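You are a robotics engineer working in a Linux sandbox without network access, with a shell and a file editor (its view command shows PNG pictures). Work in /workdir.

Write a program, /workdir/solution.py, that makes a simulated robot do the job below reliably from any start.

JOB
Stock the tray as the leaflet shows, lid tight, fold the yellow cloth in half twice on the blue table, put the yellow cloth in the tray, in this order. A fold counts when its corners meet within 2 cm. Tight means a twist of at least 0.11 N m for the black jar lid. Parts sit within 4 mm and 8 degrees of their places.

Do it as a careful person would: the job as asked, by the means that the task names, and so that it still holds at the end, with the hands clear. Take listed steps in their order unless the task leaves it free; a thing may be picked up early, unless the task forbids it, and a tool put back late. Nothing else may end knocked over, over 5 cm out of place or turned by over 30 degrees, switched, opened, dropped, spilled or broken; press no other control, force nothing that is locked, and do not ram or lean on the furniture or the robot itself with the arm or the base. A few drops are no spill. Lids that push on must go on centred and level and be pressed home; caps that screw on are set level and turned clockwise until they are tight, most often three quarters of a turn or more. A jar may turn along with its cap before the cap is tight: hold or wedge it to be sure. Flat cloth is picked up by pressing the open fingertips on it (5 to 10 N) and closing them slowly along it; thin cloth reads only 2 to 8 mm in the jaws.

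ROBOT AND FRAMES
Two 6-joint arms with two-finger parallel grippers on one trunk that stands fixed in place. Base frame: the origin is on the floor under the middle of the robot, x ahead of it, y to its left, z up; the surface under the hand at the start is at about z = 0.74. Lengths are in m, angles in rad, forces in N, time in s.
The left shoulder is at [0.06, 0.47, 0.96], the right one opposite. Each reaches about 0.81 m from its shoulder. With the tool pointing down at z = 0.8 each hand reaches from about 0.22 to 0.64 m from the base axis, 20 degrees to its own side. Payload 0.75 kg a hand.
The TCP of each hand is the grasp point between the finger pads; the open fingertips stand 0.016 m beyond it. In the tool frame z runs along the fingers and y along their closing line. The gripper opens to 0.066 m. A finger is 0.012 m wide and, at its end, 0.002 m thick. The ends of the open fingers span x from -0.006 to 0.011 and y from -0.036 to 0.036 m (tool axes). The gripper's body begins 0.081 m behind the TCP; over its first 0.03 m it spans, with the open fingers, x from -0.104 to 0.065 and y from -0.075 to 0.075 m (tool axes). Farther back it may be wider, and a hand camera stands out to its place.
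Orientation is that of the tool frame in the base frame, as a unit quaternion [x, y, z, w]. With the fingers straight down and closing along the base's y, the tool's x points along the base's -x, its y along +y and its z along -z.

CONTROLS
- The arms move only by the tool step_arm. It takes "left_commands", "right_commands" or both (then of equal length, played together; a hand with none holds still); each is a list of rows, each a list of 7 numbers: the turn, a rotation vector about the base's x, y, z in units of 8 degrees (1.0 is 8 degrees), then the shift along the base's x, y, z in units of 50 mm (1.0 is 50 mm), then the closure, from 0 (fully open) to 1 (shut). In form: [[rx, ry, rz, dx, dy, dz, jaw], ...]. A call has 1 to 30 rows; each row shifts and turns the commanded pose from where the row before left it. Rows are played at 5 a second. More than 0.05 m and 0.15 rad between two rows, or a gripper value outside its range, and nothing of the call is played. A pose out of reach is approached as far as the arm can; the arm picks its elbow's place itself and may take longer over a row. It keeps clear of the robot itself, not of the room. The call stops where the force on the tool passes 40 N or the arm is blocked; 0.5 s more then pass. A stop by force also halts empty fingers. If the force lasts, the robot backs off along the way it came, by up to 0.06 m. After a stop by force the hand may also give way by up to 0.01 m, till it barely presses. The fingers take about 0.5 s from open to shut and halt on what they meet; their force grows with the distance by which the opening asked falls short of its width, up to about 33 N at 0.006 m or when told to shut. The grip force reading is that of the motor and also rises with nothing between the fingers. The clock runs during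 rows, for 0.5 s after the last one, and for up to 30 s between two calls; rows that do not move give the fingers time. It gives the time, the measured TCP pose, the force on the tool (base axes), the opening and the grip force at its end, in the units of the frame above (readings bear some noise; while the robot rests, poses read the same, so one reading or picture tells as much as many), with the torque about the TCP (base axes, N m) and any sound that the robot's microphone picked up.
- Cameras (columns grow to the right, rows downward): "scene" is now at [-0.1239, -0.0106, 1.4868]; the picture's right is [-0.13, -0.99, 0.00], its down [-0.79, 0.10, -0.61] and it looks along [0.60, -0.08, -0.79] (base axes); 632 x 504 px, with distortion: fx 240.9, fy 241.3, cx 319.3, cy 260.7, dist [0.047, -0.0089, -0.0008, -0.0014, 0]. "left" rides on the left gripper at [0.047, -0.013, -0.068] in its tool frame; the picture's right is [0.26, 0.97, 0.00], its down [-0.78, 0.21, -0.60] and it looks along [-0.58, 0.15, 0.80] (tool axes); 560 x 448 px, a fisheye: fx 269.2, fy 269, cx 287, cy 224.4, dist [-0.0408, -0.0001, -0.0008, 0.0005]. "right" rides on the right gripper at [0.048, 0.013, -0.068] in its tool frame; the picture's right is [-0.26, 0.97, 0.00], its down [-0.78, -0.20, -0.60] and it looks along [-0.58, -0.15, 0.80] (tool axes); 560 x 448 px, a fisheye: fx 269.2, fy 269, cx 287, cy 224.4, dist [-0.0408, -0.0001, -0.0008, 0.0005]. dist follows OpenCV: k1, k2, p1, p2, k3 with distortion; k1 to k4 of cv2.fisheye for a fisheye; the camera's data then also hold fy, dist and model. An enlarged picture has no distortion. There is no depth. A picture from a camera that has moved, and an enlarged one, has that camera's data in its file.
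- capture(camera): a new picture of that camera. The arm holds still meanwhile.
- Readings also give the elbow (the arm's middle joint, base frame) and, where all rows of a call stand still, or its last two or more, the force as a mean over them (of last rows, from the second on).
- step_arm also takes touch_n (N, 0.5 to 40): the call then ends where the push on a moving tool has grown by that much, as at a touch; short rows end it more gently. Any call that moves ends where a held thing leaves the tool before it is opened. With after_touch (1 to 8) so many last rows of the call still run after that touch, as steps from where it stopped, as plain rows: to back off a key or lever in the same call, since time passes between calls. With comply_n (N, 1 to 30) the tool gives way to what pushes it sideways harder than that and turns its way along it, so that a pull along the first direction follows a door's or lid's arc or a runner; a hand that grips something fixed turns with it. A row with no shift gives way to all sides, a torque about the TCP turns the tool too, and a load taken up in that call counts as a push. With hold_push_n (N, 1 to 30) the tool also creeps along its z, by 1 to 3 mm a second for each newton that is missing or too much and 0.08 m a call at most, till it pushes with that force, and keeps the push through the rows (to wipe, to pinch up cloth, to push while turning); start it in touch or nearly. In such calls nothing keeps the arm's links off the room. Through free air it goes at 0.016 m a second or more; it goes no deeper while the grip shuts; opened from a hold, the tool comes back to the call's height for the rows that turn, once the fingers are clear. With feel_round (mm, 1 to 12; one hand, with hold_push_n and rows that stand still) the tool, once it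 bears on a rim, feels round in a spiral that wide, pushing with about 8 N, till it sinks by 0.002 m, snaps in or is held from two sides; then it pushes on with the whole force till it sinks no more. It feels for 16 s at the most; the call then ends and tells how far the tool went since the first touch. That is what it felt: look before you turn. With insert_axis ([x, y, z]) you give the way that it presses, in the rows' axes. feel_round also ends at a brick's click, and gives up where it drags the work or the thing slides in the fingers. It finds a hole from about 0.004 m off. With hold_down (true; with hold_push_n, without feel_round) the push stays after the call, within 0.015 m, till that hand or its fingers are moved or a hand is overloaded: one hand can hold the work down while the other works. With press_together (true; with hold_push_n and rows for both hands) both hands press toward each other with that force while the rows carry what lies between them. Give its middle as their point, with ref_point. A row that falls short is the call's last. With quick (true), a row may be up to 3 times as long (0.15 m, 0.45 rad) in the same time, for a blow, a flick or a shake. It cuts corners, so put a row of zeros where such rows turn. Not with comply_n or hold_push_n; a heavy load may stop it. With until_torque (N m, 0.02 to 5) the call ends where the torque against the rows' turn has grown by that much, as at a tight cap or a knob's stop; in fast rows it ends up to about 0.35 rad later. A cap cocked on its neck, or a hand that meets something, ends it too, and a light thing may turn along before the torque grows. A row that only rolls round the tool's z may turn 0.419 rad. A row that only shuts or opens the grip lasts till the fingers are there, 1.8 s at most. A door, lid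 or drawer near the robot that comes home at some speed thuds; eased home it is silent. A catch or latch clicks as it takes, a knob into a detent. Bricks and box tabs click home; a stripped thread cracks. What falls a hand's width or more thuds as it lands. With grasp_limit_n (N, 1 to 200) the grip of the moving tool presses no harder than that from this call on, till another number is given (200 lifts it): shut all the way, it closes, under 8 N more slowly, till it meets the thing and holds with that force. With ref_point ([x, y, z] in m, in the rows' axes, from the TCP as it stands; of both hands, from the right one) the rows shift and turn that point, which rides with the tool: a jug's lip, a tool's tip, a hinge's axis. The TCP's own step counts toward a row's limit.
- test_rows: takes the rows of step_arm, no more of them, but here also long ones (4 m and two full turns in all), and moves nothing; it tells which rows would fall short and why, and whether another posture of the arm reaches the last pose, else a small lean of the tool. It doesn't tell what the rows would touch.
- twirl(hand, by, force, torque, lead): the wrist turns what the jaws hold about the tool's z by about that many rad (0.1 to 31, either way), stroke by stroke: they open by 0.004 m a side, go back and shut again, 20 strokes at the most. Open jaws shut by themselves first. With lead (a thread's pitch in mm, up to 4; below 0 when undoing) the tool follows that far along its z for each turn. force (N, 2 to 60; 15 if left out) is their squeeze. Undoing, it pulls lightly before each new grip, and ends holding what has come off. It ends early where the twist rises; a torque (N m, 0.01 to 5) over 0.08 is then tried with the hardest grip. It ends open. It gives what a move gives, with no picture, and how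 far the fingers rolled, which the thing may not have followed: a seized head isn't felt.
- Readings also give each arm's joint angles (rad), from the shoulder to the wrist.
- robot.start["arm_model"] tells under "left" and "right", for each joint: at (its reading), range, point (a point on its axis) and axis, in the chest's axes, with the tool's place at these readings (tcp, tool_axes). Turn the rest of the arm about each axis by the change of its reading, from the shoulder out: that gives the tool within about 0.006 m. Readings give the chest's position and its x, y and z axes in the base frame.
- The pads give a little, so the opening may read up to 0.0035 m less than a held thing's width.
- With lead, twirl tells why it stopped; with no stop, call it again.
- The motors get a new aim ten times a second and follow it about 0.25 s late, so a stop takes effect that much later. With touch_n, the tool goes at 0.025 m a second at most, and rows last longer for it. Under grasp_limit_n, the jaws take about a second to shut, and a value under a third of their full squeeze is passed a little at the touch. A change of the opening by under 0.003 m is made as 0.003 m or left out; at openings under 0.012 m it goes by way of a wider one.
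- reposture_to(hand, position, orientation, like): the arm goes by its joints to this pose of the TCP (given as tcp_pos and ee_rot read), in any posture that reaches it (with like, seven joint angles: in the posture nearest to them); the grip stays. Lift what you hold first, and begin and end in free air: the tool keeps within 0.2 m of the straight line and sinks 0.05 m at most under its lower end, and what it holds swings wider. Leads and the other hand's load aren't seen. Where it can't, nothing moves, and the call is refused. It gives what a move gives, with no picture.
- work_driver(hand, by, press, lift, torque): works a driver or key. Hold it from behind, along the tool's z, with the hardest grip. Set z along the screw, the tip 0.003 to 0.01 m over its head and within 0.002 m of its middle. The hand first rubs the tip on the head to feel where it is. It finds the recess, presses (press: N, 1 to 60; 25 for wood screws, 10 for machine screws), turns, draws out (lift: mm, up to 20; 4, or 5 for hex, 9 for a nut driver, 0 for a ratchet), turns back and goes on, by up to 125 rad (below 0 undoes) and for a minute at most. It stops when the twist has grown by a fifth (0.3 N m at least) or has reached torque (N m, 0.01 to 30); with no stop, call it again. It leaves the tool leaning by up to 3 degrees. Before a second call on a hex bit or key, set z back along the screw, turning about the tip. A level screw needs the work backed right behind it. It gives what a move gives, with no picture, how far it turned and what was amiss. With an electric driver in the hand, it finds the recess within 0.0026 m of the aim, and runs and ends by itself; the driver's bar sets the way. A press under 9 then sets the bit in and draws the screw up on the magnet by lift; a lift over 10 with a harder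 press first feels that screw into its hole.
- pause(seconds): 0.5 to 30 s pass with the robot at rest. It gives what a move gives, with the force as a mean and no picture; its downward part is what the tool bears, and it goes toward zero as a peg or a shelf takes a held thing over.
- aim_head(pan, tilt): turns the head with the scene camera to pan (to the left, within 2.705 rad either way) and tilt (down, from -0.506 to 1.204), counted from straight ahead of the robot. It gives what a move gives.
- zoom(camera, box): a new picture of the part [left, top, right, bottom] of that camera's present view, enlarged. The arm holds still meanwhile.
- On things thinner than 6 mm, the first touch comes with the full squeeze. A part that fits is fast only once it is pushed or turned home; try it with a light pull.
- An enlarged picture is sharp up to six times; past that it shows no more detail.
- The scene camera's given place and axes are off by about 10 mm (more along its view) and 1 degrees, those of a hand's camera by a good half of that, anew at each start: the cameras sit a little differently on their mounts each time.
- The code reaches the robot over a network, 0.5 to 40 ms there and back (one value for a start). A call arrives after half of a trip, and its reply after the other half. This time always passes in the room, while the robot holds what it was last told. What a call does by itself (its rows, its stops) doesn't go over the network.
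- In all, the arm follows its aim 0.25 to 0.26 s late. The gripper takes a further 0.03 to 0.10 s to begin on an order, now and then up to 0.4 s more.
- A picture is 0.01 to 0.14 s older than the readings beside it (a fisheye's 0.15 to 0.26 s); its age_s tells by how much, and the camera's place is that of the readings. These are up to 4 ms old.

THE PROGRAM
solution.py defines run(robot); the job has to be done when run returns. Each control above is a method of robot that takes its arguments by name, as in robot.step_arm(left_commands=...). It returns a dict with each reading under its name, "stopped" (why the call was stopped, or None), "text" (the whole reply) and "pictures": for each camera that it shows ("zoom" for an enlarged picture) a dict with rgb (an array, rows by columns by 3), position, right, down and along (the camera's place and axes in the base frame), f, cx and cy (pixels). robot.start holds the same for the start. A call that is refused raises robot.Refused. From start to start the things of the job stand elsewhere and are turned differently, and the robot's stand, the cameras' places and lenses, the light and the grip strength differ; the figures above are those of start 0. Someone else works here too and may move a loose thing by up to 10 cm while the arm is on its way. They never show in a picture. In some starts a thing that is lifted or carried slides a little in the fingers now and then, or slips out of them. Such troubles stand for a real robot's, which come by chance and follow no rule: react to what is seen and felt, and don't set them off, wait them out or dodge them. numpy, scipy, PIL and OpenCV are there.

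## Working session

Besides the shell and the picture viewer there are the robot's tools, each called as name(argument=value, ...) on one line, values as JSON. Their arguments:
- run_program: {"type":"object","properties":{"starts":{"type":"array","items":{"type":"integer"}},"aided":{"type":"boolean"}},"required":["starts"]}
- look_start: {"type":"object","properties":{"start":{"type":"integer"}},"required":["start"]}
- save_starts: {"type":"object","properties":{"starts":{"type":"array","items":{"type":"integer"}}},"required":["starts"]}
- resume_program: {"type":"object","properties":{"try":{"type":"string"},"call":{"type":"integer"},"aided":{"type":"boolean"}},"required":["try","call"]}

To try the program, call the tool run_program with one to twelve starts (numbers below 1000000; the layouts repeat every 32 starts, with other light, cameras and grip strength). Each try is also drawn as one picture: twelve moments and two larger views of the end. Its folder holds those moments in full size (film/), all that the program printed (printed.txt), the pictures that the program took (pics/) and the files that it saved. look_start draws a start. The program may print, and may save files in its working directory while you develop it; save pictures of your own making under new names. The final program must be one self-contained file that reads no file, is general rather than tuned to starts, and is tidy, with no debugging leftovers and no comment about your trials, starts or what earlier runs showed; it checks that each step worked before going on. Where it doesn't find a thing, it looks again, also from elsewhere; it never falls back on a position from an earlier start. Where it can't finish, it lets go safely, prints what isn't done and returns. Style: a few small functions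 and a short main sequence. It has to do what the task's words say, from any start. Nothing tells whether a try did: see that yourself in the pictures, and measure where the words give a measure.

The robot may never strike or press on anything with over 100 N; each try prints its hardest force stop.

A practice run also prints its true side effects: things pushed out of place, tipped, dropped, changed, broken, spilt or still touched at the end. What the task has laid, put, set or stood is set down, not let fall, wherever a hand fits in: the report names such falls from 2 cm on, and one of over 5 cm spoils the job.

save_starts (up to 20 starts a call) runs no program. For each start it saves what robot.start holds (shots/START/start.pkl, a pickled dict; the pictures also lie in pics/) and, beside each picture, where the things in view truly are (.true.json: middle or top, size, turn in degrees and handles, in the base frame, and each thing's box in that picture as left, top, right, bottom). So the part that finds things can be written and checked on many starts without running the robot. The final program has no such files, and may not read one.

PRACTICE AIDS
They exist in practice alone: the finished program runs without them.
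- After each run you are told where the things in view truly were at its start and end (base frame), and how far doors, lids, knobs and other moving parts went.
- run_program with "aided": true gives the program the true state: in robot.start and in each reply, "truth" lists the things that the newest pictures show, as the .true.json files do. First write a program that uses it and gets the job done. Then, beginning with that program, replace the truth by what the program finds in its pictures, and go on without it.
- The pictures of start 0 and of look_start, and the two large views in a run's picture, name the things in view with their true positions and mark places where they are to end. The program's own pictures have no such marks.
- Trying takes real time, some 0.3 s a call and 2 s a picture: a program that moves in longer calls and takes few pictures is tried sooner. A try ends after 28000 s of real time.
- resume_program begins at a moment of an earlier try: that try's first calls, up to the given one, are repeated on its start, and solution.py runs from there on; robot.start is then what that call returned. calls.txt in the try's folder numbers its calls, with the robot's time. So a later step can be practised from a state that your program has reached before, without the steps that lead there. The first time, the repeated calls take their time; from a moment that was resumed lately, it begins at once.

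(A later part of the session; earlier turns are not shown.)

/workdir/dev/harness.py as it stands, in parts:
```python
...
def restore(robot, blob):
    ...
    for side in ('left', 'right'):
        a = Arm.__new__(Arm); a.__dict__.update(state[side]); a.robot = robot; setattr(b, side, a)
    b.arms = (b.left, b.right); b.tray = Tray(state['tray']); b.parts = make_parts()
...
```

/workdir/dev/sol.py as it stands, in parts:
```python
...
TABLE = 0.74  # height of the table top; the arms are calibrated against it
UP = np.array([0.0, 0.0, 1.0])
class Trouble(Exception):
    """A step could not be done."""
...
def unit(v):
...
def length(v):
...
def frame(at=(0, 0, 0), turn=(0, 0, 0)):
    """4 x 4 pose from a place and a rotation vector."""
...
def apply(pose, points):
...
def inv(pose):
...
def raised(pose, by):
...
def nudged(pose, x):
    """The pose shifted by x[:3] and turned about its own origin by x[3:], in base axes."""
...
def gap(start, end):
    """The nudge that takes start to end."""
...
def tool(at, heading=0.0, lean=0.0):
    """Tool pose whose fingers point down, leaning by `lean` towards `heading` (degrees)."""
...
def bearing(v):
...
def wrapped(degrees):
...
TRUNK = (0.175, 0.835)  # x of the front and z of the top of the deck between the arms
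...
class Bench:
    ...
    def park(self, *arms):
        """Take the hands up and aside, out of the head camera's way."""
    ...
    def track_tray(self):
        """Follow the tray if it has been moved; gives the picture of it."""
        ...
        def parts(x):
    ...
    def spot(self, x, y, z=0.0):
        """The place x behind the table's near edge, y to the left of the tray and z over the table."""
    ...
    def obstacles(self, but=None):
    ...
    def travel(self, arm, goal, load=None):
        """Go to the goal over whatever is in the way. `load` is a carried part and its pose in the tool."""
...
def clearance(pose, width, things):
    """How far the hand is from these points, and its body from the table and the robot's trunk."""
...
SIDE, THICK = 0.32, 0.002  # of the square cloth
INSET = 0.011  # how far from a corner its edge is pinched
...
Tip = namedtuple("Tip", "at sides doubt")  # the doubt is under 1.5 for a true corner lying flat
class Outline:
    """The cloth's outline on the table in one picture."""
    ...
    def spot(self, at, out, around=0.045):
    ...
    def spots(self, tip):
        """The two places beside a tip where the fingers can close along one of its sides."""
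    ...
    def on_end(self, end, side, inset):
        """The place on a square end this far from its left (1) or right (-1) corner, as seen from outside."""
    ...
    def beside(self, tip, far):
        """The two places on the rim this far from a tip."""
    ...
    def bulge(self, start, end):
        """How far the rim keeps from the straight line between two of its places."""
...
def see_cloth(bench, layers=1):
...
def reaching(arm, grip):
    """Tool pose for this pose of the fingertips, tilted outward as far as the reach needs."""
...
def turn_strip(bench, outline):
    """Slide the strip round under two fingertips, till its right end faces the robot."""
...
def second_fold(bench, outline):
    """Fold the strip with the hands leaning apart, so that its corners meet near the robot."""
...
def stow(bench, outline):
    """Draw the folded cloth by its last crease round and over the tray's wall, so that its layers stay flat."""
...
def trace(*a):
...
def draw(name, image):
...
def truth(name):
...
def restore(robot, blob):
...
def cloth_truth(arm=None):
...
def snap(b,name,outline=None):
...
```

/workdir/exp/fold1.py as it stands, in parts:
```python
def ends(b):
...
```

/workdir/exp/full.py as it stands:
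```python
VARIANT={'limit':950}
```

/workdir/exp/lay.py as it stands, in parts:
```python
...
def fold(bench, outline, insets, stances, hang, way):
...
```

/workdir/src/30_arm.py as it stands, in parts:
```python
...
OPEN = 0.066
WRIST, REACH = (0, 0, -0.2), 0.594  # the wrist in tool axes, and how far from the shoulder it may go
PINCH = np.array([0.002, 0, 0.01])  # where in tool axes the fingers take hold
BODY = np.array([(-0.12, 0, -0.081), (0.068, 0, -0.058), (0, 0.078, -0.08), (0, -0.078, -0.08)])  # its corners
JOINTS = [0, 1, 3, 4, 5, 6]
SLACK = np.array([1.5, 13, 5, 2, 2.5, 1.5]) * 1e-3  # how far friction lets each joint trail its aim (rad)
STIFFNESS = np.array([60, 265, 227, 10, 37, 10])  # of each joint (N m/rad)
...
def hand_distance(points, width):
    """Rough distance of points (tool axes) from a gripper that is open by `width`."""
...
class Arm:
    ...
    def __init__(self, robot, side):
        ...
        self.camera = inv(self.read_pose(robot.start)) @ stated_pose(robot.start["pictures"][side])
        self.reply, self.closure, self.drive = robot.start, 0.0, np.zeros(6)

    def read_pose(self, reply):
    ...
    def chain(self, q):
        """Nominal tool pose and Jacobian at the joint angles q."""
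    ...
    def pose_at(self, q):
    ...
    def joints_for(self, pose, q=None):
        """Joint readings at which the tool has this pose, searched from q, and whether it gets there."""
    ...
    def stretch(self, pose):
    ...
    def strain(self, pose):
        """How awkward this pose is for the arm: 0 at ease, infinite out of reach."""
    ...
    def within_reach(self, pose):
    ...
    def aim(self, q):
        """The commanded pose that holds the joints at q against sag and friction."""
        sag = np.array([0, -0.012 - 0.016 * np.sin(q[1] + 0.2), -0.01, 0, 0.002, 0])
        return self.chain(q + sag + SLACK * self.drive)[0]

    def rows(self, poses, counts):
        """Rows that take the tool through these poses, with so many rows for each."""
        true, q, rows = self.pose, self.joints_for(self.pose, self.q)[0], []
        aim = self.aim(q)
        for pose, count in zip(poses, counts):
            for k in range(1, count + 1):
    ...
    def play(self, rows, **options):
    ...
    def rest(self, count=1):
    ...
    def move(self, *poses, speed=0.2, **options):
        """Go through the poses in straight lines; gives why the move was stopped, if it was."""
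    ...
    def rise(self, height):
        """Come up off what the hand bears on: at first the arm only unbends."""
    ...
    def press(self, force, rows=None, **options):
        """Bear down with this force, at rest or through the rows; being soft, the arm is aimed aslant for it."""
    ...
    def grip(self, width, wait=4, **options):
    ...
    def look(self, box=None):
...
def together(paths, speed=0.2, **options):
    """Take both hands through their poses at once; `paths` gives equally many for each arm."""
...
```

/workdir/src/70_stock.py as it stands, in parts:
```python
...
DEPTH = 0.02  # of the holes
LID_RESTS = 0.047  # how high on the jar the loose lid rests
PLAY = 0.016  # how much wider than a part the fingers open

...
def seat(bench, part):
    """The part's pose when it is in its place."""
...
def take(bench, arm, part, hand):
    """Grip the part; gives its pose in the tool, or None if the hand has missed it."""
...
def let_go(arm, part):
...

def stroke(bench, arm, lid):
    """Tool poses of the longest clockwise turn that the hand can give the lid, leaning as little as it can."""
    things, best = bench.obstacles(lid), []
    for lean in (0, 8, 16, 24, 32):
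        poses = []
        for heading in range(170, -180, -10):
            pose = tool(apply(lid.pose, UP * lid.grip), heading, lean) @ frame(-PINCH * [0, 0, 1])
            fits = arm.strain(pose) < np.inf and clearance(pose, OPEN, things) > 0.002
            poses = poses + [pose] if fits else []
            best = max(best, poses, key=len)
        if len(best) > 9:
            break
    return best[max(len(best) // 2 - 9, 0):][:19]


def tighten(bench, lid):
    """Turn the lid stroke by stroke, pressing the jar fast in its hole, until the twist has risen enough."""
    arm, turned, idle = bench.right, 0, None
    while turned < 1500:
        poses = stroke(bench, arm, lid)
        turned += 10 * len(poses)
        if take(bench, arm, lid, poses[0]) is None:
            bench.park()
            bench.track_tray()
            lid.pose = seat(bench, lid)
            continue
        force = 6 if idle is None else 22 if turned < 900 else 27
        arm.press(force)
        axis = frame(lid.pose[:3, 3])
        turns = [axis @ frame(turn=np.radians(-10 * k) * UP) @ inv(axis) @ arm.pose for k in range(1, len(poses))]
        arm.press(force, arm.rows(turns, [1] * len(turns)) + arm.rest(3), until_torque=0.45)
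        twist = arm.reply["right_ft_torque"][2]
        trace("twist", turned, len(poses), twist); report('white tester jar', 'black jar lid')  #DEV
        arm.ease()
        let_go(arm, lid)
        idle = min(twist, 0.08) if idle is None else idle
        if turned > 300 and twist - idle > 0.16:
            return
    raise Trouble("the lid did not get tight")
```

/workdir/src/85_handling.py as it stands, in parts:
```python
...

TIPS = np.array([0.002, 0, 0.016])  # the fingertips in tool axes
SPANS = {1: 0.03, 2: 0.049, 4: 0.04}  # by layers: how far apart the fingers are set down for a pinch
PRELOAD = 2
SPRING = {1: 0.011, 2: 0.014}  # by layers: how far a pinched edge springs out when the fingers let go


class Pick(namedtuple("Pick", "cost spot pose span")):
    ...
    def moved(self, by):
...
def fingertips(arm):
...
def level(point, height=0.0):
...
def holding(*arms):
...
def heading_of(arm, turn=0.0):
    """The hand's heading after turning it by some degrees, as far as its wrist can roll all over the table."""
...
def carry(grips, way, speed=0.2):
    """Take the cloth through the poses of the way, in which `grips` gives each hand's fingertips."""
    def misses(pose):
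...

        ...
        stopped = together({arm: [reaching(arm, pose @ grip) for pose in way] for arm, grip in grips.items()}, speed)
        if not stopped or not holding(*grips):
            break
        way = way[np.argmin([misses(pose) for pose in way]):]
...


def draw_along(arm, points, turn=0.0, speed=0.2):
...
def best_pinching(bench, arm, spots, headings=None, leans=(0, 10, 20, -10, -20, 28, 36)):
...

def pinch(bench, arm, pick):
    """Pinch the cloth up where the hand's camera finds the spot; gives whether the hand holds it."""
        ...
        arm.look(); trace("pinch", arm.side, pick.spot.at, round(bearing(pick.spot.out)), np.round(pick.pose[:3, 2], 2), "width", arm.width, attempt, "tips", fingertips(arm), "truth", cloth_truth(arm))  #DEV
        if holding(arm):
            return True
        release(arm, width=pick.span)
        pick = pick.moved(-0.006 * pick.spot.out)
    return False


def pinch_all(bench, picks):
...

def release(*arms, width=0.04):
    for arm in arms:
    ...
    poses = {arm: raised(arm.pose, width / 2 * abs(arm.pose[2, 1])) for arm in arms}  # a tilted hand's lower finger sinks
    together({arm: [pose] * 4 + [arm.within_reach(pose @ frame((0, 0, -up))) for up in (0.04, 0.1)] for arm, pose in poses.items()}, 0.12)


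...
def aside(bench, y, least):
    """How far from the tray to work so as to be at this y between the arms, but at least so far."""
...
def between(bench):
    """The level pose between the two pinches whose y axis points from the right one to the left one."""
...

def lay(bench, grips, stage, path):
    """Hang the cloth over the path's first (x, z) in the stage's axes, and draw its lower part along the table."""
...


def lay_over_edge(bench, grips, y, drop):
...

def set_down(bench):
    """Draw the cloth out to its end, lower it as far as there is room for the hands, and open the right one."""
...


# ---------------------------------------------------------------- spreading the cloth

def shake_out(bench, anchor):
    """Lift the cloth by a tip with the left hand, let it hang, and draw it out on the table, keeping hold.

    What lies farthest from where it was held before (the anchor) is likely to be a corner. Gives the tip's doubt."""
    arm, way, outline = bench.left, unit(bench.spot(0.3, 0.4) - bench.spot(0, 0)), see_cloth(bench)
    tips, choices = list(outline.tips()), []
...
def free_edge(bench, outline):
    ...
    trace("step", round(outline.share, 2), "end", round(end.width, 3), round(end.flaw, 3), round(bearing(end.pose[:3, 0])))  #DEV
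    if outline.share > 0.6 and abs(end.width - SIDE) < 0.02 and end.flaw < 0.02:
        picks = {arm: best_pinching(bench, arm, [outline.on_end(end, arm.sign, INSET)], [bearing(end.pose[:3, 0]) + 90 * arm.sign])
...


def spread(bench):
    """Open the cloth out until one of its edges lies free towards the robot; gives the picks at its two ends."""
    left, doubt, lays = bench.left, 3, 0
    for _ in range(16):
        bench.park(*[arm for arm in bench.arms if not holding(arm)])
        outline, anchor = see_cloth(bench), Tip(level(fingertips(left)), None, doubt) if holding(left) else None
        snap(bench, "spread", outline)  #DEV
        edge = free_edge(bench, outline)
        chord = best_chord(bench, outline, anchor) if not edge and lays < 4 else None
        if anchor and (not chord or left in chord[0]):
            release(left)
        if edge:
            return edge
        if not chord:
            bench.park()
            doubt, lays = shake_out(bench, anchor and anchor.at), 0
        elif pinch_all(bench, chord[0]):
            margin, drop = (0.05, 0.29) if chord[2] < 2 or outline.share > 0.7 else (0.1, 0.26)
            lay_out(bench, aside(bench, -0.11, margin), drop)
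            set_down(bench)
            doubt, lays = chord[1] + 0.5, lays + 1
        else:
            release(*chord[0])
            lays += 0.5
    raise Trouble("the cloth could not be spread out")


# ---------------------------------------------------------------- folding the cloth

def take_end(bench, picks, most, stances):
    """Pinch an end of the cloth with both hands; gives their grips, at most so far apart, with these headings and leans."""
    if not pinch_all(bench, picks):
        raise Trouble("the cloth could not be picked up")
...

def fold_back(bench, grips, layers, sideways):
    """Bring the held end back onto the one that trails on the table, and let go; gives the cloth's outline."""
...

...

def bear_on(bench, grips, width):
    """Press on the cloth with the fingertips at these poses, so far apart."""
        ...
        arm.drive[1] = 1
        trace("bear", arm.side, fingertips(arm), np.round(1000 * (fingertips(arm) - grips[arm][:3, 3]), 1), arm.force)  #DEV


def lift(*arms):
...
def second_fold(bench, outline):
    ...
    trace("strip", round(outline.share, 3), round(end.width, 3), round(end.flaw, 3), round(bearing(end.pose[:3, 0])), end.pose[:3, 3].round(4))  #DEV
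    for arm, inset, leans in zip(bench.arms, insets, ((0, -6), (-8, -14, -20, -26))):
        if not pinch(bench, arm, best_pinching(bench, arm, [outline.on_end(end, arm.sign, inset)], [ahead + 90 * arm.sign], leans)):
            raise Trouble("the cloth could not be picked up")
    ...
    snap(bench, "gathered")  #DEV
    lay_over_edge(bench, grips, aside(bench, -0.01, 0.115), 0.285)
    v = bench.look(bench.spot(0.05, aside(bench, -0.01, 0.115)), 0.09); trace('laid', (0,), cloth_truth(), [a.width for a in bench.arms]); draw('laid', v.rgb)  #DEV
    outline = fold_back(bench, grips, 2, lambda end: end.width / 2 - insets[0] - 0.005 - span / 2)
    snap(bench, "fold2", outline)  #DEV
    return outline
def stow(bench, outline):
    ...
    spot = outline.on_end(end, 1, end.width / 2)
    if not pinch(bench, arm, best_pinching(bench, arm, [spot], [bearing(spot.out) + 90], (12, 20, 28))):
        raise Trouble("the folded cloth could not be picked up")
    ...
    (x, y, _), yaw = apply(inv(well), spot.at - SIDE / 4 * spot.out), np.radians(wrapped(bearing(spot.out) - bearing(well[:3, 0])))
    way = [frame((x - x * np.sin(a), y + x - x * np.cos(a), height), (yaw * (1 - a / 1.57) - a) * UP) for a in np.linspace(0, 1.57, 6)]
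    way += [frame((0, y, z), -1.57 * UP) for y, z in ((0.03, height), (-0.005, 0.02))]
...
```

```bash
cd /workdir; cp -r src /tmp/src_040; python3 - <<'E'
import re
def sub(f,a,b,n=1):
    s=open(f).read(); assert s.count(a)>=1,(f,a); open(f,'w').write(s.replace(a,b) if n==0 else s.replace(a,b,n))
A='src/30_arm.py'
sub(A,"self.reply, self.closure, self.drive = robot.start, 0.0, np.zeros(6)","self.reply, self.closure, self.drive, self.push = robot.start, 0.0, np.zeros(6), 0.0")
sub(A,'''"""The commanded pose that holds the joints at q against sag and friction."""
        sag = np.array([0, -0.012 - 0.016 * np.sin(q[1] + 0.2), -0.01, 0, 0.002, 0])
        return self.chain(q + sag + SLACK * self.drive)[0]

    def rows(self, poses, counts):
        """Rows that take the tool through these poses, with so many rows for each."""
        true, q, rows = self.pose, self.joints_for(self.pose, self.q)[0], []
        aim = self.aim(q)
''','''"""The commanded pose that holds the joints at q against sag, friction and what the hand pushes down on."""
        sag = np.array([0, -0.012 - 0.016 * np.sin(q[1] + 0.2), -0.01, 0, 0.002, 0])
        bend = -self.push * self.chain(q)[1][2] / STIFFNESS if self.push else 0
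        return self.chain(q + sag + bend + SLACK * self.drive)[0]

    def rows(self, poses, counts, push=0.0):
        """Rows that take the tool through these poses, with so many rows for each, pushing down with this force."""
        true, q, rows = self.pose, self.joints_for(self.pose, self.q)[0], []
        aim, self.push = self.aim(q), push
''')
sub(A,"PINCH = np.array([0.002, 0, 0.01])  # where in tool axes the fingers take hold\n","PINCH, TIPS = np.array([0.002, 0, 0.01]), np.array([0.002, 0, 0.016])  # in tool axes: where the fingers hold, and end\n")
S='src/70_stock.py'
s=open(S).read(); s=s[:s.index('def stroke(')]+'''def stroke(bench, arm, lid):
    """Tool poses of the longest clockwise turn that the hand can give the lid, leaning as little as it can."""
    things, best = bench.obstacles(lid), []
    for lean in (0, 8, 16, 24, 32):
        poses = []
        for heading in range(168, -180, -STEP):
            pose = tool(apply(lid.pose, UP * 0.007), heading, lean) @ frame(-TIPS * UP)
            fits = arm.strain(pose) < np.inf and clearance(pose, OPEN, things) > 0.002
            poses = poses + [pose] if fits else []
            best = max(best, poses, key=len)
        if len(best) > 11:
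            break
    return best[max(len(best) // 2 - 12, 0):][:24]


def turn_lid(arm, lid, steps, share):
    """Press the gripped lid down with a share of the grip's force and turn it by some steps; gives the twist."""
    axis, twists, force = frame(lid.pose[:3, 3]), [], max(share * arm.reply["right_grip_force"], 14)
    arm.drive[1] = 1
    arm.play(arm.rows([arm.pose], [1], force) + arm.rest())
    start=arm.pose; trace("loaded", arm.force)  #DEV
    for run in np.array_split(range(steps), steps // 9 + 1):
        turns = [axis @ frame(turn=np.radians(-STEP * (k + 1)) * UP) @ inv(axis) @ arm.pose for k in range(len(run))]
        if arm.press(force, arm.rows(turns, [1] * len(turns), force)):
            arm.push = 0.0
            return 0.0
        twists.append(arm.reply["right_ft_torque"][2])
    a=arm.pose; arm.move(arm.pose); trace("unloaded", steps, round(np.degrees(np.arccos(-a[2,2]))), force, twists, "slid", np.round(1000*(apply(a,TIPS)-apply(start,TIPS)),1), "back", np.round(1000*(fingertips(arm)-apply(a,TIPS)),1), arm.force)  #DEV
    arm.move(arm.pose)
    return np.mean(twists)


def tighten(bench, lid):
    """Turn the lid stroke by stroke, pressing the jar fast in its hole, until the twist has risen enough."""
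    arm, turned, idle, share = bench.right, 0, [], 0.5
    for _ in range(25):
        lid.pose = raised(lid.pose, seat(bench, lid)[2, 3] - LID_SINKS * min(turned / LID_TURN, 1) - lid.pose[2, 3])
        poses = stroke(bench, arm, lid)
        if len(poses) < 2 or take(bench, arm, lid, poses[0]) is None:
            bench.park()
            bench.track_tray()
            lid.pose = seat(bench, lid)
            continue
        twist = turn_lid(arm, lid, len(poses) - 1, share)
        let_go(arm, lid)
        bench.look(apply(bench.tray.pose,(0.06,0.04,0.03)),0.12); j,l,t=truth('white tester jar'),truth('black jar lid'),truth('wooden tray'); trace("twist", turned, round(twist,2), *((j['yaw'], l['yaw'], l['centre'][2], t['centre'][:2], t['yaw']) if j else ()))  #DEV
        if turned < LID_TURN / 2:
            idle.append(twist)
        elif turned >= LID_TURN:
            if twist > max(np.median(idle) + 0.09, 0.18):
                return
            share = min(share + 0.07, 0.8)
        turned += STEP * (len(poses) - 1)
    raise Trouble("the lid did not get tight")


'''
s=s.replace("    a=arm.pose; arm.move(arm.pose); trace","    a=arm.pose  #DEV\n    arm.move(arm.pose)\n    trace").replace("arm.force)  #DEV\n    arm.move(arm.pose)\n    return","arm.force)  #DEV\n    return")
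s=s.replace('LID_RESTS = 0.047  # how high on the jar the loose lid rests\n','LID_RESTS, LID_SINKS = 0.047, 0.005  # how high on the jar the loose lid rests, and how far it screws down\nLID_TURN, STEP = 540, 8  # degrees: the length of its thread, and one row of turning\n')
open(S,'w').write(s)

H='src/85_handling.py'
sub(H,'TIPS = np.array([0.002, 0, 0.016])  # the fingertips in tool axes\n','')
sub(H,'SPRING = {1: 0.011, 2: 0.014}  # by layers: how far a pinched edge springs out when the fingers let go\n',
'''SPRING = {1: 0.014, 2: 0.014}  # by layers: how far a pinched edge springs out when the fingers let go
TRAILS = 0.24  # how far behind the hands the far end of a laid cloth lies
TILT = 40  # degrees: fingers that point along the cloth leave no kink in it
''')
sub(H,'''        if not stopped or not holding(*grips):
            break''','''        if not holding(*grips) or not stopped and misses(way[-1]) < 0.015:
            break''')
sub(H,'def pinch(bench, arm, pick):','def pinch(bench, arm, pick, most=OPEN):')
sub(H,'''        if holding(arm):
            return True
        release(arm, width=pick.span)
        pick = pick.moved(-0.006 * pick.spot.out)
''','''        if holding(arm) and (arm.width < most or attempt):
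            return True
        pick = pick.moved(-0.006 * (not holding(arm)) * pick.spot.out)
        release(arm, width=pick.span)
''')
sub(H,'def release(*arms, width=0.04):','def release(*arms, width=0.04, back=0.045):')
sub(H,'''    together({arm: [pose] * 4 + [arm.within_reach(pose @ frame((0, 0, -up))) for up in (0.04, 0.1)] for arm, pose in poses.items()}, 0.12)
''','''    together({arm: [pose] * 4 + [arm.within_reach(raised(pose @ frame(-back * UP), up)) for up in (0, 0.07)]
              for arm, pose in poses.items()}, 0.12)
''')
s=open(H).read()
a,b=s.index('def lay(bench'),s.index('def set_down')
s=s[:a]+'''def lay(bench, grips, y, drop, end, tilt=0):
    """Let the cloth hang by this drop before the table, and draw it over the near edge till the hands are at `end`."""
    path = (0.07, drop + 0.05, 0), (-0.03, drop + 0.03, 0), (-0.03, drop - 0.05, 0), (0.1, drop - 0.09, tilt / 3), (end, 0.11, tilt)
    start, way = between(bench), [bench.desk @ frame((x, apply(inv(bench.desk), bench.spot(0, y))[1], z), (0, -np.radians(a), 0)) for x, z, a in path]
    start[2, 3] = max(start[2, 3] + 0.1, TABLE + 0.14)
    carry(grips, [nudged(start, part * gap(start, way[0])) for part in np.linspace(0, 1, 5)] + way[1:2])
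    carry(grips, way[2:], 0.12)


def lay_out(bench, margin, drop):
    """Lay the cloth out from whatever the hands hold; the right one keeps this margin from the tray."""
    yaw, span = bearing(bench.desk[:3, 0]), min(length(fingertips(bench.left) - fingertips(bench.right)), 0.34)
    turn, apart = wrapped(yaw - bearing(between(bench)[:3, 0])), np.clip((0.27 - span) * 5, 0, 0.5)
    trace("apart", round(span, 3), round(turn))  #DEV
    grips = {arm: frame((0, arm.sign * span / 2, 0), (-arm.sign * apart, 0, 0)) @ tool((0, 0, 0), heading_of(arm, turn) - yaw)
             for arm in bench.arms}
    lay(bench, grips, margin + span / 2, drop, drop - 0.025)


'''+s[b:]
a,b=s.index('def fold_back'),s.index('def bear_on')
s=s[:a]+'''def fold(bench, grips, layers, y, sideways):
    """Lay the cloth out, bring the held end back onto the one that trails, and let go; gives the cloth's outline."""
    lay(bench, grips, y, 0.315 - 0.015 * layers, max(TRUNK[0] + 0.155 - bench.desk[0, 3], 0.04) + TRAILS, TILT)
    if layers == 2: v = bench.look(bench.spot(0.1, y), 0.09); trace('laid', (0,), cloth_truth(), [a.width for a in bench.arms]); draw('laid', v.rgb)  #DEV
    outline = see_cloth(bench, layers)
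    end = outline.end(-between(bench)[:3, 0])
    bites = {arm: TRAILS + apply(inv(end.pose), fingertips(arm))[0] for arm in grips}  # beyond the usual
    snap(bench, "lay", outline)  #DEV
    trace("trailing", layers, round(end.width, 3), round(end.flaw, 3), round(bearing(end.pose[:3, 0])), np.round(list(bites.values()), 3), end.pose[:3, 3].round(4))  #DEV
    if abs(end.width - SIDE / layers) > 0.02 or end.flaw > 0.022 or max(bites.values()) > 0.045:
        raise Trouble("the cloth did not lie flat")
    grips = {arm: frame(((layers - 1) * bites[arm], 0, 0), (0, -np.radians(TILT), 0)) @ grip for arm, grip in grips.items()}
    goal = end.pose @ frame((-SPRING[layers], -sideways(end), 0), np.pi * UP)
    carry(grips, [goal @ frame((x, 0, z)) for x, z in ((0.14, 0.115), (0.05, 0.065), (0.015, 0.018 + 0.004 * layers))], 0.1)
    carry(grips, [goal @ frame((0, 0, 0.004 + 0.004 * layers))], 0.05)
    snap(bench, "held")  #DEV
    release(*grips, width=SPANS[layers], back=0.02)
    bench.park()
    return see_cloth(bench, 2 * layers)


def first_fold(bench):
    """Fold the cloth so that its corners meet near the robot."""
    grips = take_end(bench, spread(bench), SIDE - 2 * INSET, ((-90, 0), (90, 0)))
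    outline = fold(bench, grips, 1, aside(bench, 0.06, 0.2), lambda end: 0)
    snap(bench, "fold1", outline)  #DEV
    return outline


'''+s[b:]
a,b=s.index('    lay_over_edge(bench, grips, aside(bench, -0.01'),s.index('    snap(bench, "fold2"')
s=s[:a]+"    outline = fold(bench, grips, 2, aside(bench, -0.01, 0.125), lambda end: end.width / 2 - insets[0] - span / 2)\n"+s[b:]
open(H,'w').write(s)
sub(H,'''    for arm, inset, leans in zip(bench.arms, insets, ((0, -6), (-8, -14, -20, -26))):
        if not pinch(bench, arm, best_pinching(bench, arm, [outline.on_end(end, arm.sign, inset)], [ahead + 90 * arm.sign], leans)):''',
'''    for arm, inset, leans, most in zip(bench.arms, insets, ((0, -6), (-8, -14, -20, -26)), (0.0055, OPEN)):
        if not pinch(bench, arm, best_pinching(bench, arm, [outline.on_end(end, arm.sign, inset)], [ahead + 90 * arm.sign], leans), most):''')
sub(H,"[bearing(spot.out) + 90], (12, 20, 28))","[bearing(spot.out) + 90], (12, 20, 28, 36, 44))")
sub(H,"frame((x - x * np.sin(a), y + x - x * np.cos(a), height)","frame((x + 0.05 * np.sin(a), y - 0.05 + 0.05 * np.cos(a), height)")
sub(H,"abs(end.width - SIDE) < 0.02 and end.flaw < 0.02:","abs(end.width - SIDE) < 0.028 and end.flaw < 0.02:")
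E
sed -n '/^def best_chord/,/^def free_edge/p' src/85_handling.py | head -5; grep -n "unloaded" -B3 -A2 src/70_stock.py | cut -c1-150
```

```text
def best_chord(bench, outline, anchor):
    """The picks by which the cloth is likeliest to hang open, with none for the left hand if it keeps its anchor.

    Gives them with the doubts that the left and the right one are at corners, or None if no pair will do."""
    left, right = bench.arms
224-        twists.append(arm.reply["right_ft_torque"][2])
225-    a=arm.pose  #DEV
226-    arm.move(arm.pose)
227:    trace("unloaded", steps, round(np.degrees(np.arccos(-a[2,2]))), force, twists, "slid", np.round(1000*(apply(a,TIPS)-apply(start,TIPS)),1), "ba
228-    return np.mean(twists)
229-
```

```bash
cd /workdir; python3 - <<'E'
H='src/85_handling.py'
s=open(H).read()
a,b=s.index('def best_chord'),s.index('def free_edge')
s=s[:a]+'''def hands_apart(one, other):
    return all(hand_distance(apply(inv(a) @ b, BODY), OPEN).min() > 0.02 for a, b in ((one, other), (other, one)))


def chords(bench, outline, anchor, known):
    """Pairs of places by which the cloth may hang open. What is `known` of a tip counts more than its looks."""
    left, right = bench.arms
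    tips = [tip._replace(doubt=min([tip.doubt, 3] + [k.doubt for k in known if length(k.at - tip.at) < 0.06]))
            for tip in outline.tips()]
    lefts = [({left: best_pinching(bench, left, outline.spots(tip))}, tip) for tip in tips] + [({}, anchor)] * bool(anchor)
    for fetching, tip in lefts[:len(tips)]:
        pick = best_pinching(bench, right, outline.spots(tip))
        for picks, other in lefts:
            far, doubts = length(other.at - tip.at), tip.doubt + min(other.doubt, 3)
            if far > 0.35 and other is anchor and outline.share < 0.7:  # opposite corners would fold it in two
                side = best_pinching(bench, right, outline.beside(tip, 0.09))
                yield Chord(side.cost / 4 + doubts + 2, {right: side}, other, tip._replace(doubt=3))
            if 0.18 < far < 0.35:
                cost = sum(p.cost / 4 + 1.5 for p in picks.values()) + np.clip(3 * (1 - outline.share), 0.3, 1.5) * doubts
                cost += abs(far - 0.305) / 0.04 + outline.bulge(tip.at, other.at) / 0.01 + 4 * (far < 0.29 and outline.share > 0.6)
                if not known:
                    yield Chord(cost + fetching[left].cost / 4 + 3.5, fetching, other, tip)
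                if cost + pick.cost < np.inf and (other.at - tip.at) @ bench.desk[:3, 1] > -0.05:
                    if hands_apart(pick.pose, picks[left].pose if picks else left.pose):
                        yield Chord(cost + pick.cost / 4, {**picks, right: pick}, other, tip)


def fetch(bench, chord):
    """Draw the tip in the left hand to where the right one can take it; gives the places of the chord's tips then."""
    arm, goal = bench.left, bench.spot(0.06, aside(bench, -0.1, 0.07))
    away = chord.left.at - goal
    turn = wrapped(2 * (bearing(away) - bearing(chord.picks[arm].spot.out))) / 2
    draw_along(arm, [level(fingertips(arm), 0.04), level(goal + 0.03 * unit(away), 0.04), level(goal, 0.015)], turn, 0.15)
    release(arm)
    return [chord.right._replace(at=goal), chord.left._replace(at=goal + unit(away) * min(length(away), 0.3))]


'''+s[b:]
a,b=s.index('def spread'),s.index('# ---------------------------------------------------------------- folding the cloth')
s=s[:a]+'''def spread(bench):
    """Open the cloth out until one of its edges lies free towards the robot; gives the picks at its two ends."""
    left, doubt, lays, known = bench.left, 3, 0, []
    for _ in range(18):
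        bench.park(*[arm for arm in bench.arms if not holding(arm)])
        outline, anchor = see_cloth(bench), Tip(level(fingertips(left)), None, doubt) if holding(left) else None
        snap(bench, "spread", outline)  #DEV
        edge = free_edge(bench, outline)
        good = [chord for chord in chords(bench, outline, anchor, known) if chord.cost < 11] if not edge and lays < 4 else []
        chord, known = min(good, key=lambda chord: chord.cost, default=None), []
        trace("chord", *((round(chord.cost, 1), {a.side: p.spot.at.round(2)[:2] for a, p in chord.picks.items()}, round(chord.left.doubt, 1), round(chord.right.doubt, 1)) if chord else ()))  #DEV
        if anchor and (not chord or left in chord.picks):
            release(left)
        if edge:
            return edge
        if not chord:
            bench.park()
            doubt, lays = shake_out(bench, anchor and anchor.at), 0
        elif not pinch_all(bench, chord.picks):
            release(*chord.picks)
            lays += 0.5
        elif bench.right not in chord.picks:
            known, lays = fetch(bench, chord), lays + 0.5
        else:
            margin, drop = (0.05, 0.29) if chord.right.doubt < 2 or outline.share > 0.7 else (0.1, 0.26)
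            lay_out(bench, aside(bench, -0.11, margin), drop)
            set_down(bench)
            doubt, lays = chord.left.doubt + 0.5, lays + 1
    raise Trouble("the cloth could not be spread out")


'''+s[b:]
s=s.replace('''# ---------------------------------------------------------------- spreading the cloth

''','''# ---------------------------------------------------------------- spreading the cloth

# two tips and the picks to take them: none for a left hand that keeps its hold, only the left one's to fetch the right tip
Chord = namedtuple("Chord", "cost picks left right")


''')
open(H,'w').write(s)
E
cat dev/replay.py dev/prof.py | head -70
```

```text
import sys; sys.path.insert(0,'/workdir/dev')
import numpy as np, pickle, cv2, glob, os
import sol
from sol import *
def load(run):
    out=[]
    with open(f'{run}/log.pkl','rb') as f:
        while True:
            try: out.append(pickle.load(f))
            except EOFError: return out
def withpics(run,entry):
    n,name,kw,r=entry; r=dict(r); r['pictures']={k:dict(v,rgb=cv2.imread(f'{run}/p{n:04d}_{k}.png')[...,::-1].copy()) for k,v in r['pictures'].items()}
    return r
class Replay:
    """gives back the logged replies in order, whatever is asked"""
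    class Refused(Exception): pass
    def __init__(s,run):
        s.run=run; s.log=load(run); s.start=withpics(run,s.log[0]); s.n=0
    def __getattr__(s,name):
        def call(**kw):
            while True:
                s.n+=1
                if s.log[s.n][1]==name or name=='step_arm': break
            if s.log[s.n][1]!=name: s.n-=1; return s.last
            r=withpics(s.run,s.log[s.n])
            if name=='step_arm':
                while s.log[s.n+1][1]=='step_arm' and False: s.n+=1
                s.last=r
            return r
        return call
def truths(log):
    t={}
    for n,name,kw,r in log:
        for x in r.get('truth') or []: t[x['name']]=x
    return t
def dots(view,pts,col=(255,0,0),scale=2,img=None):
    if img is None: img=cv2.resize(np.uint8(view.rgb),None,fx=scale,fy=scale,interpolation=cv2.INTER_CUBIC)
    for u in (view.project(pts).reshape(-1,2)+0.5)*scale-0.5:
        if abs(u).max()<1e4: cv2.circle(img,(int(u[0]*16),int(u[1]*16)),16,col,-1,cv2.LINE_AA,4)
    return img
def save(name,*imgs,cols=None):
    cols=cols or len(imgs); h=max(i.shape[0] for i in imgs); w=max(i.shape[1] for i in imgs); rows=-(-len(imgs)//cols)
    out=np.zeros((h*rows,w*cols,3),np.uint8)
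    for k,i in enumerate(imgs):
        i=np.uint8(np.clip(i,0,255)); i=i if i.ndim==3 else np.dstack([i]*3)
        out[k//cols*h:k//cols*h+i.shape[0],k%cols*w:k%cols*w+i.shape[1]]=i
    cv2.imwrite(name,out[...,::-1])
def hand_views(run,side,arm,upto=10**9):
    log=load(run); out=[]; last=log[0][3]
    for e in log[1:]:
        if e[0]>upto: break
        if e[1]=='step_arm': last=e[3]
        if e[1] in('capture','zoom') and e[2]['camera']==side:
            arm.reply=last; p=list(withpics(run,e)['pictures'].values())[0]
            v=View(p,arm.camera_correction(arm.q,arm.error),arm.pose,arm.width); v.q=arm.q; v.n=e[0]; out.append(v)
    return out
def recal(run,upto=44):
    rb=Replay(run); b=Bench(rb)
    rb.n=[e[0] for e in rb.log if e[1]=='aim_head'][0]-1
    b.find_tray()
    views=[(a,v) for a in b.arms for v in hand_views(run,a.side,a,upto)[:6]]
    b.fit(views); b.views=views
    return b
import sys; sys.path.insert(0,'/workdir/dev')
from replay import *
NAMES={'jar':'white tester jar','lid':'black jar lid','spray':'tester spray','roll-on':'orange roll-on','stick':'massage stick'}
def true_pose(part,t,G=np.eye(4)):
    x=t[NAMES[part.name]]; c=np.array(x['centre'])
    if x['tilt']>45:
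        ax=towards(x['yaw']+90); T=frame(c,np.cross(UP,ax)*np.radians(x['tilt']))
```

```bash
cd /workdir; cat > dev/dummy.py <<'E'
"""kinematic stand-in for smoke tests of the motion code"""
import sys; sys.path.insert(0,'/workdir/dev')
from replay import *
class Dummy:
    class Refused(Exception): pass
    def __init__(s): s.log=[]
    def attach(s,b): s.b=b; s.cmd={a:a.chain(a.q)[0] for a in b.arms}; s.reply={**b.left.reply,**{k:v for k,v in b.right.reply.items() if k.startswith('right')}}; s.off={a:inv(a.chain(a.q)[0])@a.read_pose(a.reply) for a in b.arms}
    def step_arm(s,left_commands=None,right_commands=None,**kw):
        r=dict(s.reply); r['stopped']=None
        for a,rows in zip(s.b.arms,(left_commands,right_commands)):
            if rows is None: continue
            assert 0<len(rows)<=30
            q=np.array(r[a.side+'_joint angles'])[JOINTS]
            for row in rows:
                assert length(np.array(row[3:6]))<=1.001 and length(np.array(row[:3]))*8<=8.6, row
                s.cmd[a]=nudged(s.cmd[a],np.r_[np.array(row[3:6])*0.05,np.radians(8)*np.array(row[:3])])
                e=a.error; a.error=0*e; q,ok=a.joints_for(s.cmd[a],q); a.error=e
                s.log.append((a.side,a.pose_at(q),q,ok))
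            p=a.chain(q)[0]@s.off[a]; full=np.zeros(7); full[JOINTS]=q
            r[a.side+'_joint angles']=full; r[a.side+'_tcp_pos']=p[:3,3]; r[a.side+'_ee_rot']=Rotation.from_matrix(p[:3,:3]).as_quat(); r[a.side+'_grip_width']=max(OPEN*(1-rows[-1][6]),0.003)
        s.reply=r; return r
def bench_of(run,name='cloth'):
    d=Dummy(); b=restore(d,open(sorted(glob.glob(f'/workdir/runs/{run}/*_{name}.state'))[0],'rb').read()); d.attach(b); return b
def box(centre,dx,dy,layers):
    o=Outline.__new__(Outline); c=np.array([(1,1),(-1,1),(-1,-1),(1,-1),(1,1)])*[dx/2,dy/2]+centre[:2]
    p=np.concatenate([np.linspace(a,b,int(length(b-a)*1000),endpoint=False) for a,b in zip(c,c[1:])])
    o.points=np.c_[p,np.full(len(p),TABLE+THICK*layers)]; o.free=np.ones(len(p),bool); o.layers=layers; o.centre=o.points.mean(0); o.share=dx*dy/SIDE**2; return o
def summary(b,label):
    log=b.robot.log; things=b.obstacles()
    for side,a in zip(('left','right'),b.arms):
        l=[x for x in log if x[0]==side]
        if l: print(f'   {label} {side} rows {len(l)} ik {all(x[3] for x in l)} stretch {max(a.stretch(x[1]) for x in l):.3f} limits {min(min((x[2]-a.limits[:,0]).min(),(a.limits[:,1]-x[2]).min()) for x in l):.2f} q4 {min(x[2][4] for x in l):.2f} clear {min(clearance(x[1],0.03,things) for x in l):.3f}')
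    b.robot.log=[]
if __name__=='__main__':
    def fake_pinch(bench,arm,pick,most=1):
        if pick.cost==np.inf: print('   NO PICK',arm.side); return False
        bench.travel(arm,arm.within_reach(pick.pose@frame((0,0,-0.09)))); arm.move(pick.pose); arm.grip(0); arm.rise(0.008); return True
    sol.pinch=fake_pinch
    for run in ('039_start67','039_start69','039_start87','039_start82'):
        b=bench_of(run); b.heap=b.heap[:0]; print(run,b.desk[:3,3],b.spot(0,0)); b.look=lambda *a:type('V',(),{'rgb':0})
        sol.cloth_truth=lambda *a:None
        def see(bench,layers=1):
            if holding(b.left):
                h=between(b)[:3,3]; see.last=h[:2]-(0.24,0); return box(h-(0.14,0,0),0.2,SIDE/layers,layers)
            return box(see.last+(0.08,0),0.16,SIDE*2/layers,layers)
        sol.see_cloth=see
        flat=box(b.spot(0.22,0.22),SIDE,SIDE,1); sol.spread=lambda bench:free_edge(bench,flat)
        o=first_fold(b); summary(b,'fold1')
        turn_strip(b,o); summary(b,'turn')
        o=second_fold(b,box(b.spot(0.185,aside(b,0.085,0.2)),SIDE,0.16,2)); summary(b,'fold2')
        stow(b,o); summary(b,'stow')
        lid=b.parts[1]; poses=stroke(b,b.right,lid); b.travel(b.right,poses[0]); b.robot.log=[]; print('   stroke',len(poses),turn_lid(b.right,lid,len(poses)-1,0.5)); summary(b,'lid')
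E
python3 build.py exp/full.py && python3 dev/dummy.py
```

```text
039_start67 [0.25 0.   0.74] [ 0.25   -0.1483  0.74  ]Traceback (most recent call last):
  File "/workdir/dev/dummy.py", line 48, in <module>
    o=first_fold(b); summary(b,'fold1')
  File "/workdir/dev/sol.py", line 1616, in first_fold
    grips = take_end(bench, spread(bench), SIDE - 2 * INSET, ((-90, 0), (90, 0)))
  File "/workdir/dev/sol.py", line 1587, in take_end
    if not pinch_all(bench, picks):
           ~~~~~~~~~^^^^^^^^^^^^^^
  File "/workdir/dev/sol.py", line 1415, in pinch_all
    return all(pinch(bench, arm, pick) for arm, pick in picks.items())
  File "/workdir/dev/sol.py", line 1415, in <genexpr>
    return all(pinch(bench, arm, pick) for arm, pick in picks.items())
               ~~~~~^^^^^^^^^^^^^^^^^^
  File "/workdir/dev/dummy.py", line 37, in fake_pinch
    bench.travel(arm,arm.within_reach(pick.pose@frame((0,0,-0.09)))); arm.move(pick.pose); arm.grip(0); arm.rise(0.008); return True
    ~~~~~~~~~~~~^^^^^^^^^^^^^^^^^^^^^^^^^^^^^^^^^^^^^^^^^^^^^^^^^^^^
  File "/workdir/dev/sol.py", line 918, in travel
    return arm.move(*way, goal, speed=0.24)
           ~~~~~~~~^^^^^^^^^^^^^^^^^^^^^^^^
  File "/workdir/dev/sol.py", line 414, in move
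    stopped = self.play(self.rows(poses, self.counts(poses, speed)), **options)
                        ~~~~~~~~~^^^^^^^^^^^^^^^^^^^^^^^^^^^^^^^^^^
  File "/workdir/dev/sol.py", line 390, in rows
    aim, self.push = self.aim(q), push
                     ~~~~~~~~^^^
  File "/workdir/dev/sol.py", line 384, in aim
    bend = -self.push * self.chain(q)[1][2] / STIFFNESS if self.push else 0
                                                           ^^^^^^^^^
AttributeError: 'Arm' object has no attribute 'push'
```

```bash
cd /workdir; sed -i 's/a = Arm.__new__(Arm); a.__dict__.update(state\[side\])/a = Arm.__new__(Arm); a.push = 0.0; a.__dict__.update(state[side])/' dev/harness.py; python3 build.py exp/full.py && python3 dev/dummy.py
```

```text
039_start67 [0.25 0.   0.74] [ 0.25   -0.1483  0.74  ]
   fold1 left rows 102 ik True stretch 0.506 limits 0.38 q4 0.55 clear 0.025
   fold1 right rows 103 ik True stretch 0.566 limits 0.33 q4 0.72 clear 0.021
   turn left rows 76 ik True stretch 0.579 limits 0.17 q4 0.90 clear 0.044
   turn right rows 83 ik True stretch 0.589 limits 0.07 q4 0.99 clear 0.046
   fold2 left rows 123 ik True stretch 0.541 limits -1.12 q4 0.37 clear 0.024
   fold2 right rows 119 ik True stretch 0.561 limits -1.27 q4 0.33 clear 0.009
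   stow left rows 2 ik True stretch 0.385 limits 0.55 q4 1.52 clear 0.255
   stow right rows 106 ik True stretch 0.591 limits 0.03 q4 0.40 clear -0.002
   stroke 24 -0.02
   lid right rows 26 ik True stretch 0.577 limits 0.17 q4 1.33 clear -0.008
039_start69 [0.25 0.   0.74] [ 0.25   -0.0465  0.74  ]
   fold1 left rows 101 ik True stretch 0.465 limits 0.43 q4 0.36 clear 0.025
   fold1 right rows 102 ik True stretch 0.593 limits 0.01 q4 0.83 clear 0.026
   turn left rows 73 ik True stretch 0.576 limits 0.19 q4 0.74 clear 0.045
   turn right rows 87 ik True stretch 0.585 limits 0.12 q4 0.62 clear 0.031
   fold2 left rows 122 ik True stretch 0.490 limits -1.56 q4 0.22 clear 0.024
   fold2 right rows 119 ik True stretch 0.583 limits -0.80 q4 0.48 clear 0.008
   NO PICK rightTraceback (most recent call last):
  File "/workdir/dev/dummy.py", line 51, in <module>
    stow(b,o); summary(b,'stow')
    ~~~~^^^^^
  File "/workdir/dev/sol.py", line 1678, in stow
    raise Trouble("the folded cloth could not be picked up")
sol.Trouble: the folded cloth could not be picked up
```

```bash
cd /workdir; cat > /tmp/t.py <<'E'
import sys; sys.path.insert(0,'/workdir/dev')
from dummy import *
b=bench_of('039_start67')
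print(b.left.limits)
for y in (-0.01,0.07):
 for x,z in ((0.345,0.752),(0.57,0.85)):
  for lean in (-18,-10):
   for arm in b.arms:
    s=f'{y} {x} {lean} {arm.side:5s}'
    for t in (0,15,25,40):
        p=frame((x,y,z),(0,-np.radians(t),0))@tool((0,arm.sign*0.056,0),90*arm.sign,lean)
        q,ok=arm.joints_for(reaching(arm,p)); s+=f' | {t}: {q[3]:.2f} {q[4]:.2f} {q[5]:.2f}'
    print(s)
E
python3 /tmp/t.py
```

```text
[[-3.0143  3.0143]
 [-1.7751  1.1817]
 [ 0.6     3.0667]
 [-3.0143  3.0143]
 [-1.7926  2.1591]
 [-3.0143  3.0143]]
-0.01 0.345 -18 left  | 0: 0.38 0.65 2.17 | 15: -0.07 0.37 2.58 | 25: -0.83 0.30 -2.96 | 40: -1.69 0.49 -2.11
-0.01 0.345 -18 right | 0: 0.40 0.61 2.09 | 15: -0.03 0.32 2.49 | 25: -0.92 0.24 -2.90 | 40: -1.83 0.46 -2.00
-0.01 0.345 -10 left  | 0: 0.19 0.81 2.37 | 15: -0.22 0.58 2.75 | 25: -0.66 0.51 -3.10 | 40: -1.30 0.61 -2.45
-0.01 0.345 -10 right | 0: 0.19 0.76 2.32 | 15: -0.22 0.52 2.70 | 25: -0.70 0.45 -3.09 | 40: -1.40 0.56 -2.38
-0.01 0.57 -18 left  | 0: 0.38 1.00 1.97 | 15: 0.16 0.98 2.11 | 25: 0.01 0.80 2.18 | 40: -0.44 0.46 2.54
-0.01 0.57 -18 right | 0: 0.35 1.06 1.96 | 15: 0.15 1.03 2.08 | 25: 0.02 0.75 2.13 | 40: -0.44 0.40 2.51
-0.01 0.57 -10 left  | 0: 0.24 0.93 2.06 | 15: -0.00 0.93 2.24 | 25: -0.15 0.99 2.32 | 40: -0.56 0.66 2.67
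-0.01 0.57 -10 right | 0: 0.22 0.98 2.04 | 15: -0.01 0.98 2.20 | 25: -0.16 0.92 2.29 | 40: -0.59 0.60 2.66
0.07 0.345 -18 left  | 0: 0.51 0.56 1.92 | 15: 0.12 0.22 2.29 | 25: -1.53 0.18 -2.34 | 40: -2.14 0.51 -1.70
0.07 0.345 -18 right | 0: 0.30 0.75 2.31 | 15: -0.10 0.50 2.64 | 25: -0.59 0.41 3.11 | 40: -1.37 0.50 -2.43
0.07 0.345 -10 left  | 0: 0.24 0.68 2.20 | 15: -0.23 0.41 2.67 | 25: -0.92 0.35 -2.91 | 40: -1.67 0.55 -2.11
0.07 0.345 -10 right | 0: 0.15 0.94 2.46 | 15: -0.20 0.71 2.75 | 25: -0.53 0.63 3.06 | 40: -1.08 0.66 -2.70
0.07 0.57 -18 left  | 0: 0.36 1.16 1.91 | 15: 0.22 0.92 1.95 | 25: 0.11 0.65 1.99 | 40: -0.39 0.29 2.42
0.07 0.57 -18 right | 0: 0.47 0.73 1.89 | 15: 0.14 0.70 2.15 | 25: -0.08 0.65 2.30 | 40: -0.41 0.62 2.52
0.07 0.57 -10 left  | 0: 0.21 1.18 2.01 | 15: 0.04 1.05 2.10 | 25: -0.11 0.78 2.21 | 40: -0.62 0.47 2.68
0.07 0.57 -10 right | 0: 0.30 0.66 2.03 | 15: -0.07 0.67 2.34 | 25: -0.31 0.65 2.53 | 40: -0.57 0.76 2.67
```

```bash
cd /workdir; python3 - <<'E'
def sub(f,a,b,n=1):
    s=open(f).read(); assert s.count(a)>=1,(f,a); open(f,'w').write(s.replace(a,b) if n==0 else s.replace(a,b,n))
H='src/85_handling.py'
sub(H,"TILT = 40  # degrees: fingers that point along the cloth leave no kink in it","TILT = {1: 40, 2: 12}  # by layers: fingers that point along the cloth by so many degrees leave less of a kink in it")
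sub(H,"max(TRUNK[0] + 0.155 - bench.desk[0, 3], 0.04) + TRAILS, TILT)","max(TRUNK[0] + 0.1 + TILT[layers] / 750 - bench.desk[0, 3], 0.03) + TRAILS, VARIANT['lay'][layers])")
sub(H,"-np.radians(TILT), 0)) @ grip","-np.radians(TILT[layers]), 0)) @ grip")
E
cat > exp/full.py <<'E'
VARIANT={'limit':950,'lay':{1:40,2:12}}
_run=run
def run(robot):
    k=int(abs(robot.start['right_tcp_pos'][0])*1e4+abs(robot.start['left_tcp_pos'][1])*1e4+abs(robot.start['left_ft_force'][0])*10)%2
    TILT[1]=(30,45)[k]; VARIANT['lay']={1:TILT[1],2:(12,45)[k]}
    print('variant',k); _run(robot)
E
python3 build.py exp/full.py && python3 dev/dummy.py
```

```text
039_start67 [0.25 0.   0.74] [ 0.25   -0.1483  0.74  ]
   fold1 left rows 102 ik True stretch 0.506 limits 0.38 q4 0.55 clear 0.025
   fold1 right rows 103 ik True stretch 0.566 limits 0.33 q4 0.72 clear 0.022
   turn left rows 76 ik True stretch 0.579 limits 0.17 q4 0.90 clear 0.044
   turn right rows 83 ik True stretch 0.589 limits 0.07 q4 0.99 clear 0.046
   fold2 left rows 115 ik True stretch 0.570 limits 0.29 q4 0.37 clear 0.024
   fold2 right rows 111 ik True stretch 0.561 limits 0.36 q4 0.32 clear 0.024
   stow left rows 2 ik True stretch 0.385 limits 0.55 q4 1.52 clear 0.260
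   stow right rows 104 ik True stretch 0.594 limits -0.01 q4 0.41 clear -0.001
   stroke 24 -0.02
   lid right rows 26 ik True stretch 0.577 limits 0.17 q4 1.33 clear -0.008
039_start69 [0.25 0.   0.74] [ 0.25   -0.0465  0.74  ]
   fold1 left rows 101 ik True stretch 0.465 limits 0.43 q4 0.36 clear 0.025
   fold1 right rows 102 ik True stretch 0.593 limits 0.01 q4 0.82 clear 0.026
   turn left rows 73 ik True stretch 0.576 limits 0.19 q4 0.74 clear 0.045
   turn right rows 87 ik True stretch 0.585 limits 0.12 q4 0.62 clear 0.031
   fold2 left rows 118 ik True stretch 0.520 limits 0.46 q4 0.21 clear 0.024
   fold2 right rows 118 ik True stretch 0.583 limits 0.15 q4 0.50 clear 0.023
   NO PICK rightTraceback (most recent call last):
  File "/workdir/dev/dummy.py", line 51, in <module>
    stow(b,o); summary(b,'stow')
    ~~~~^^^^^
  File "/workdir/dev/sol.py", line 1678, in stow
    raise Trouble("the folded cloth could not be picked up")
sol.Trouble: the folded cloth could not be picked up
```

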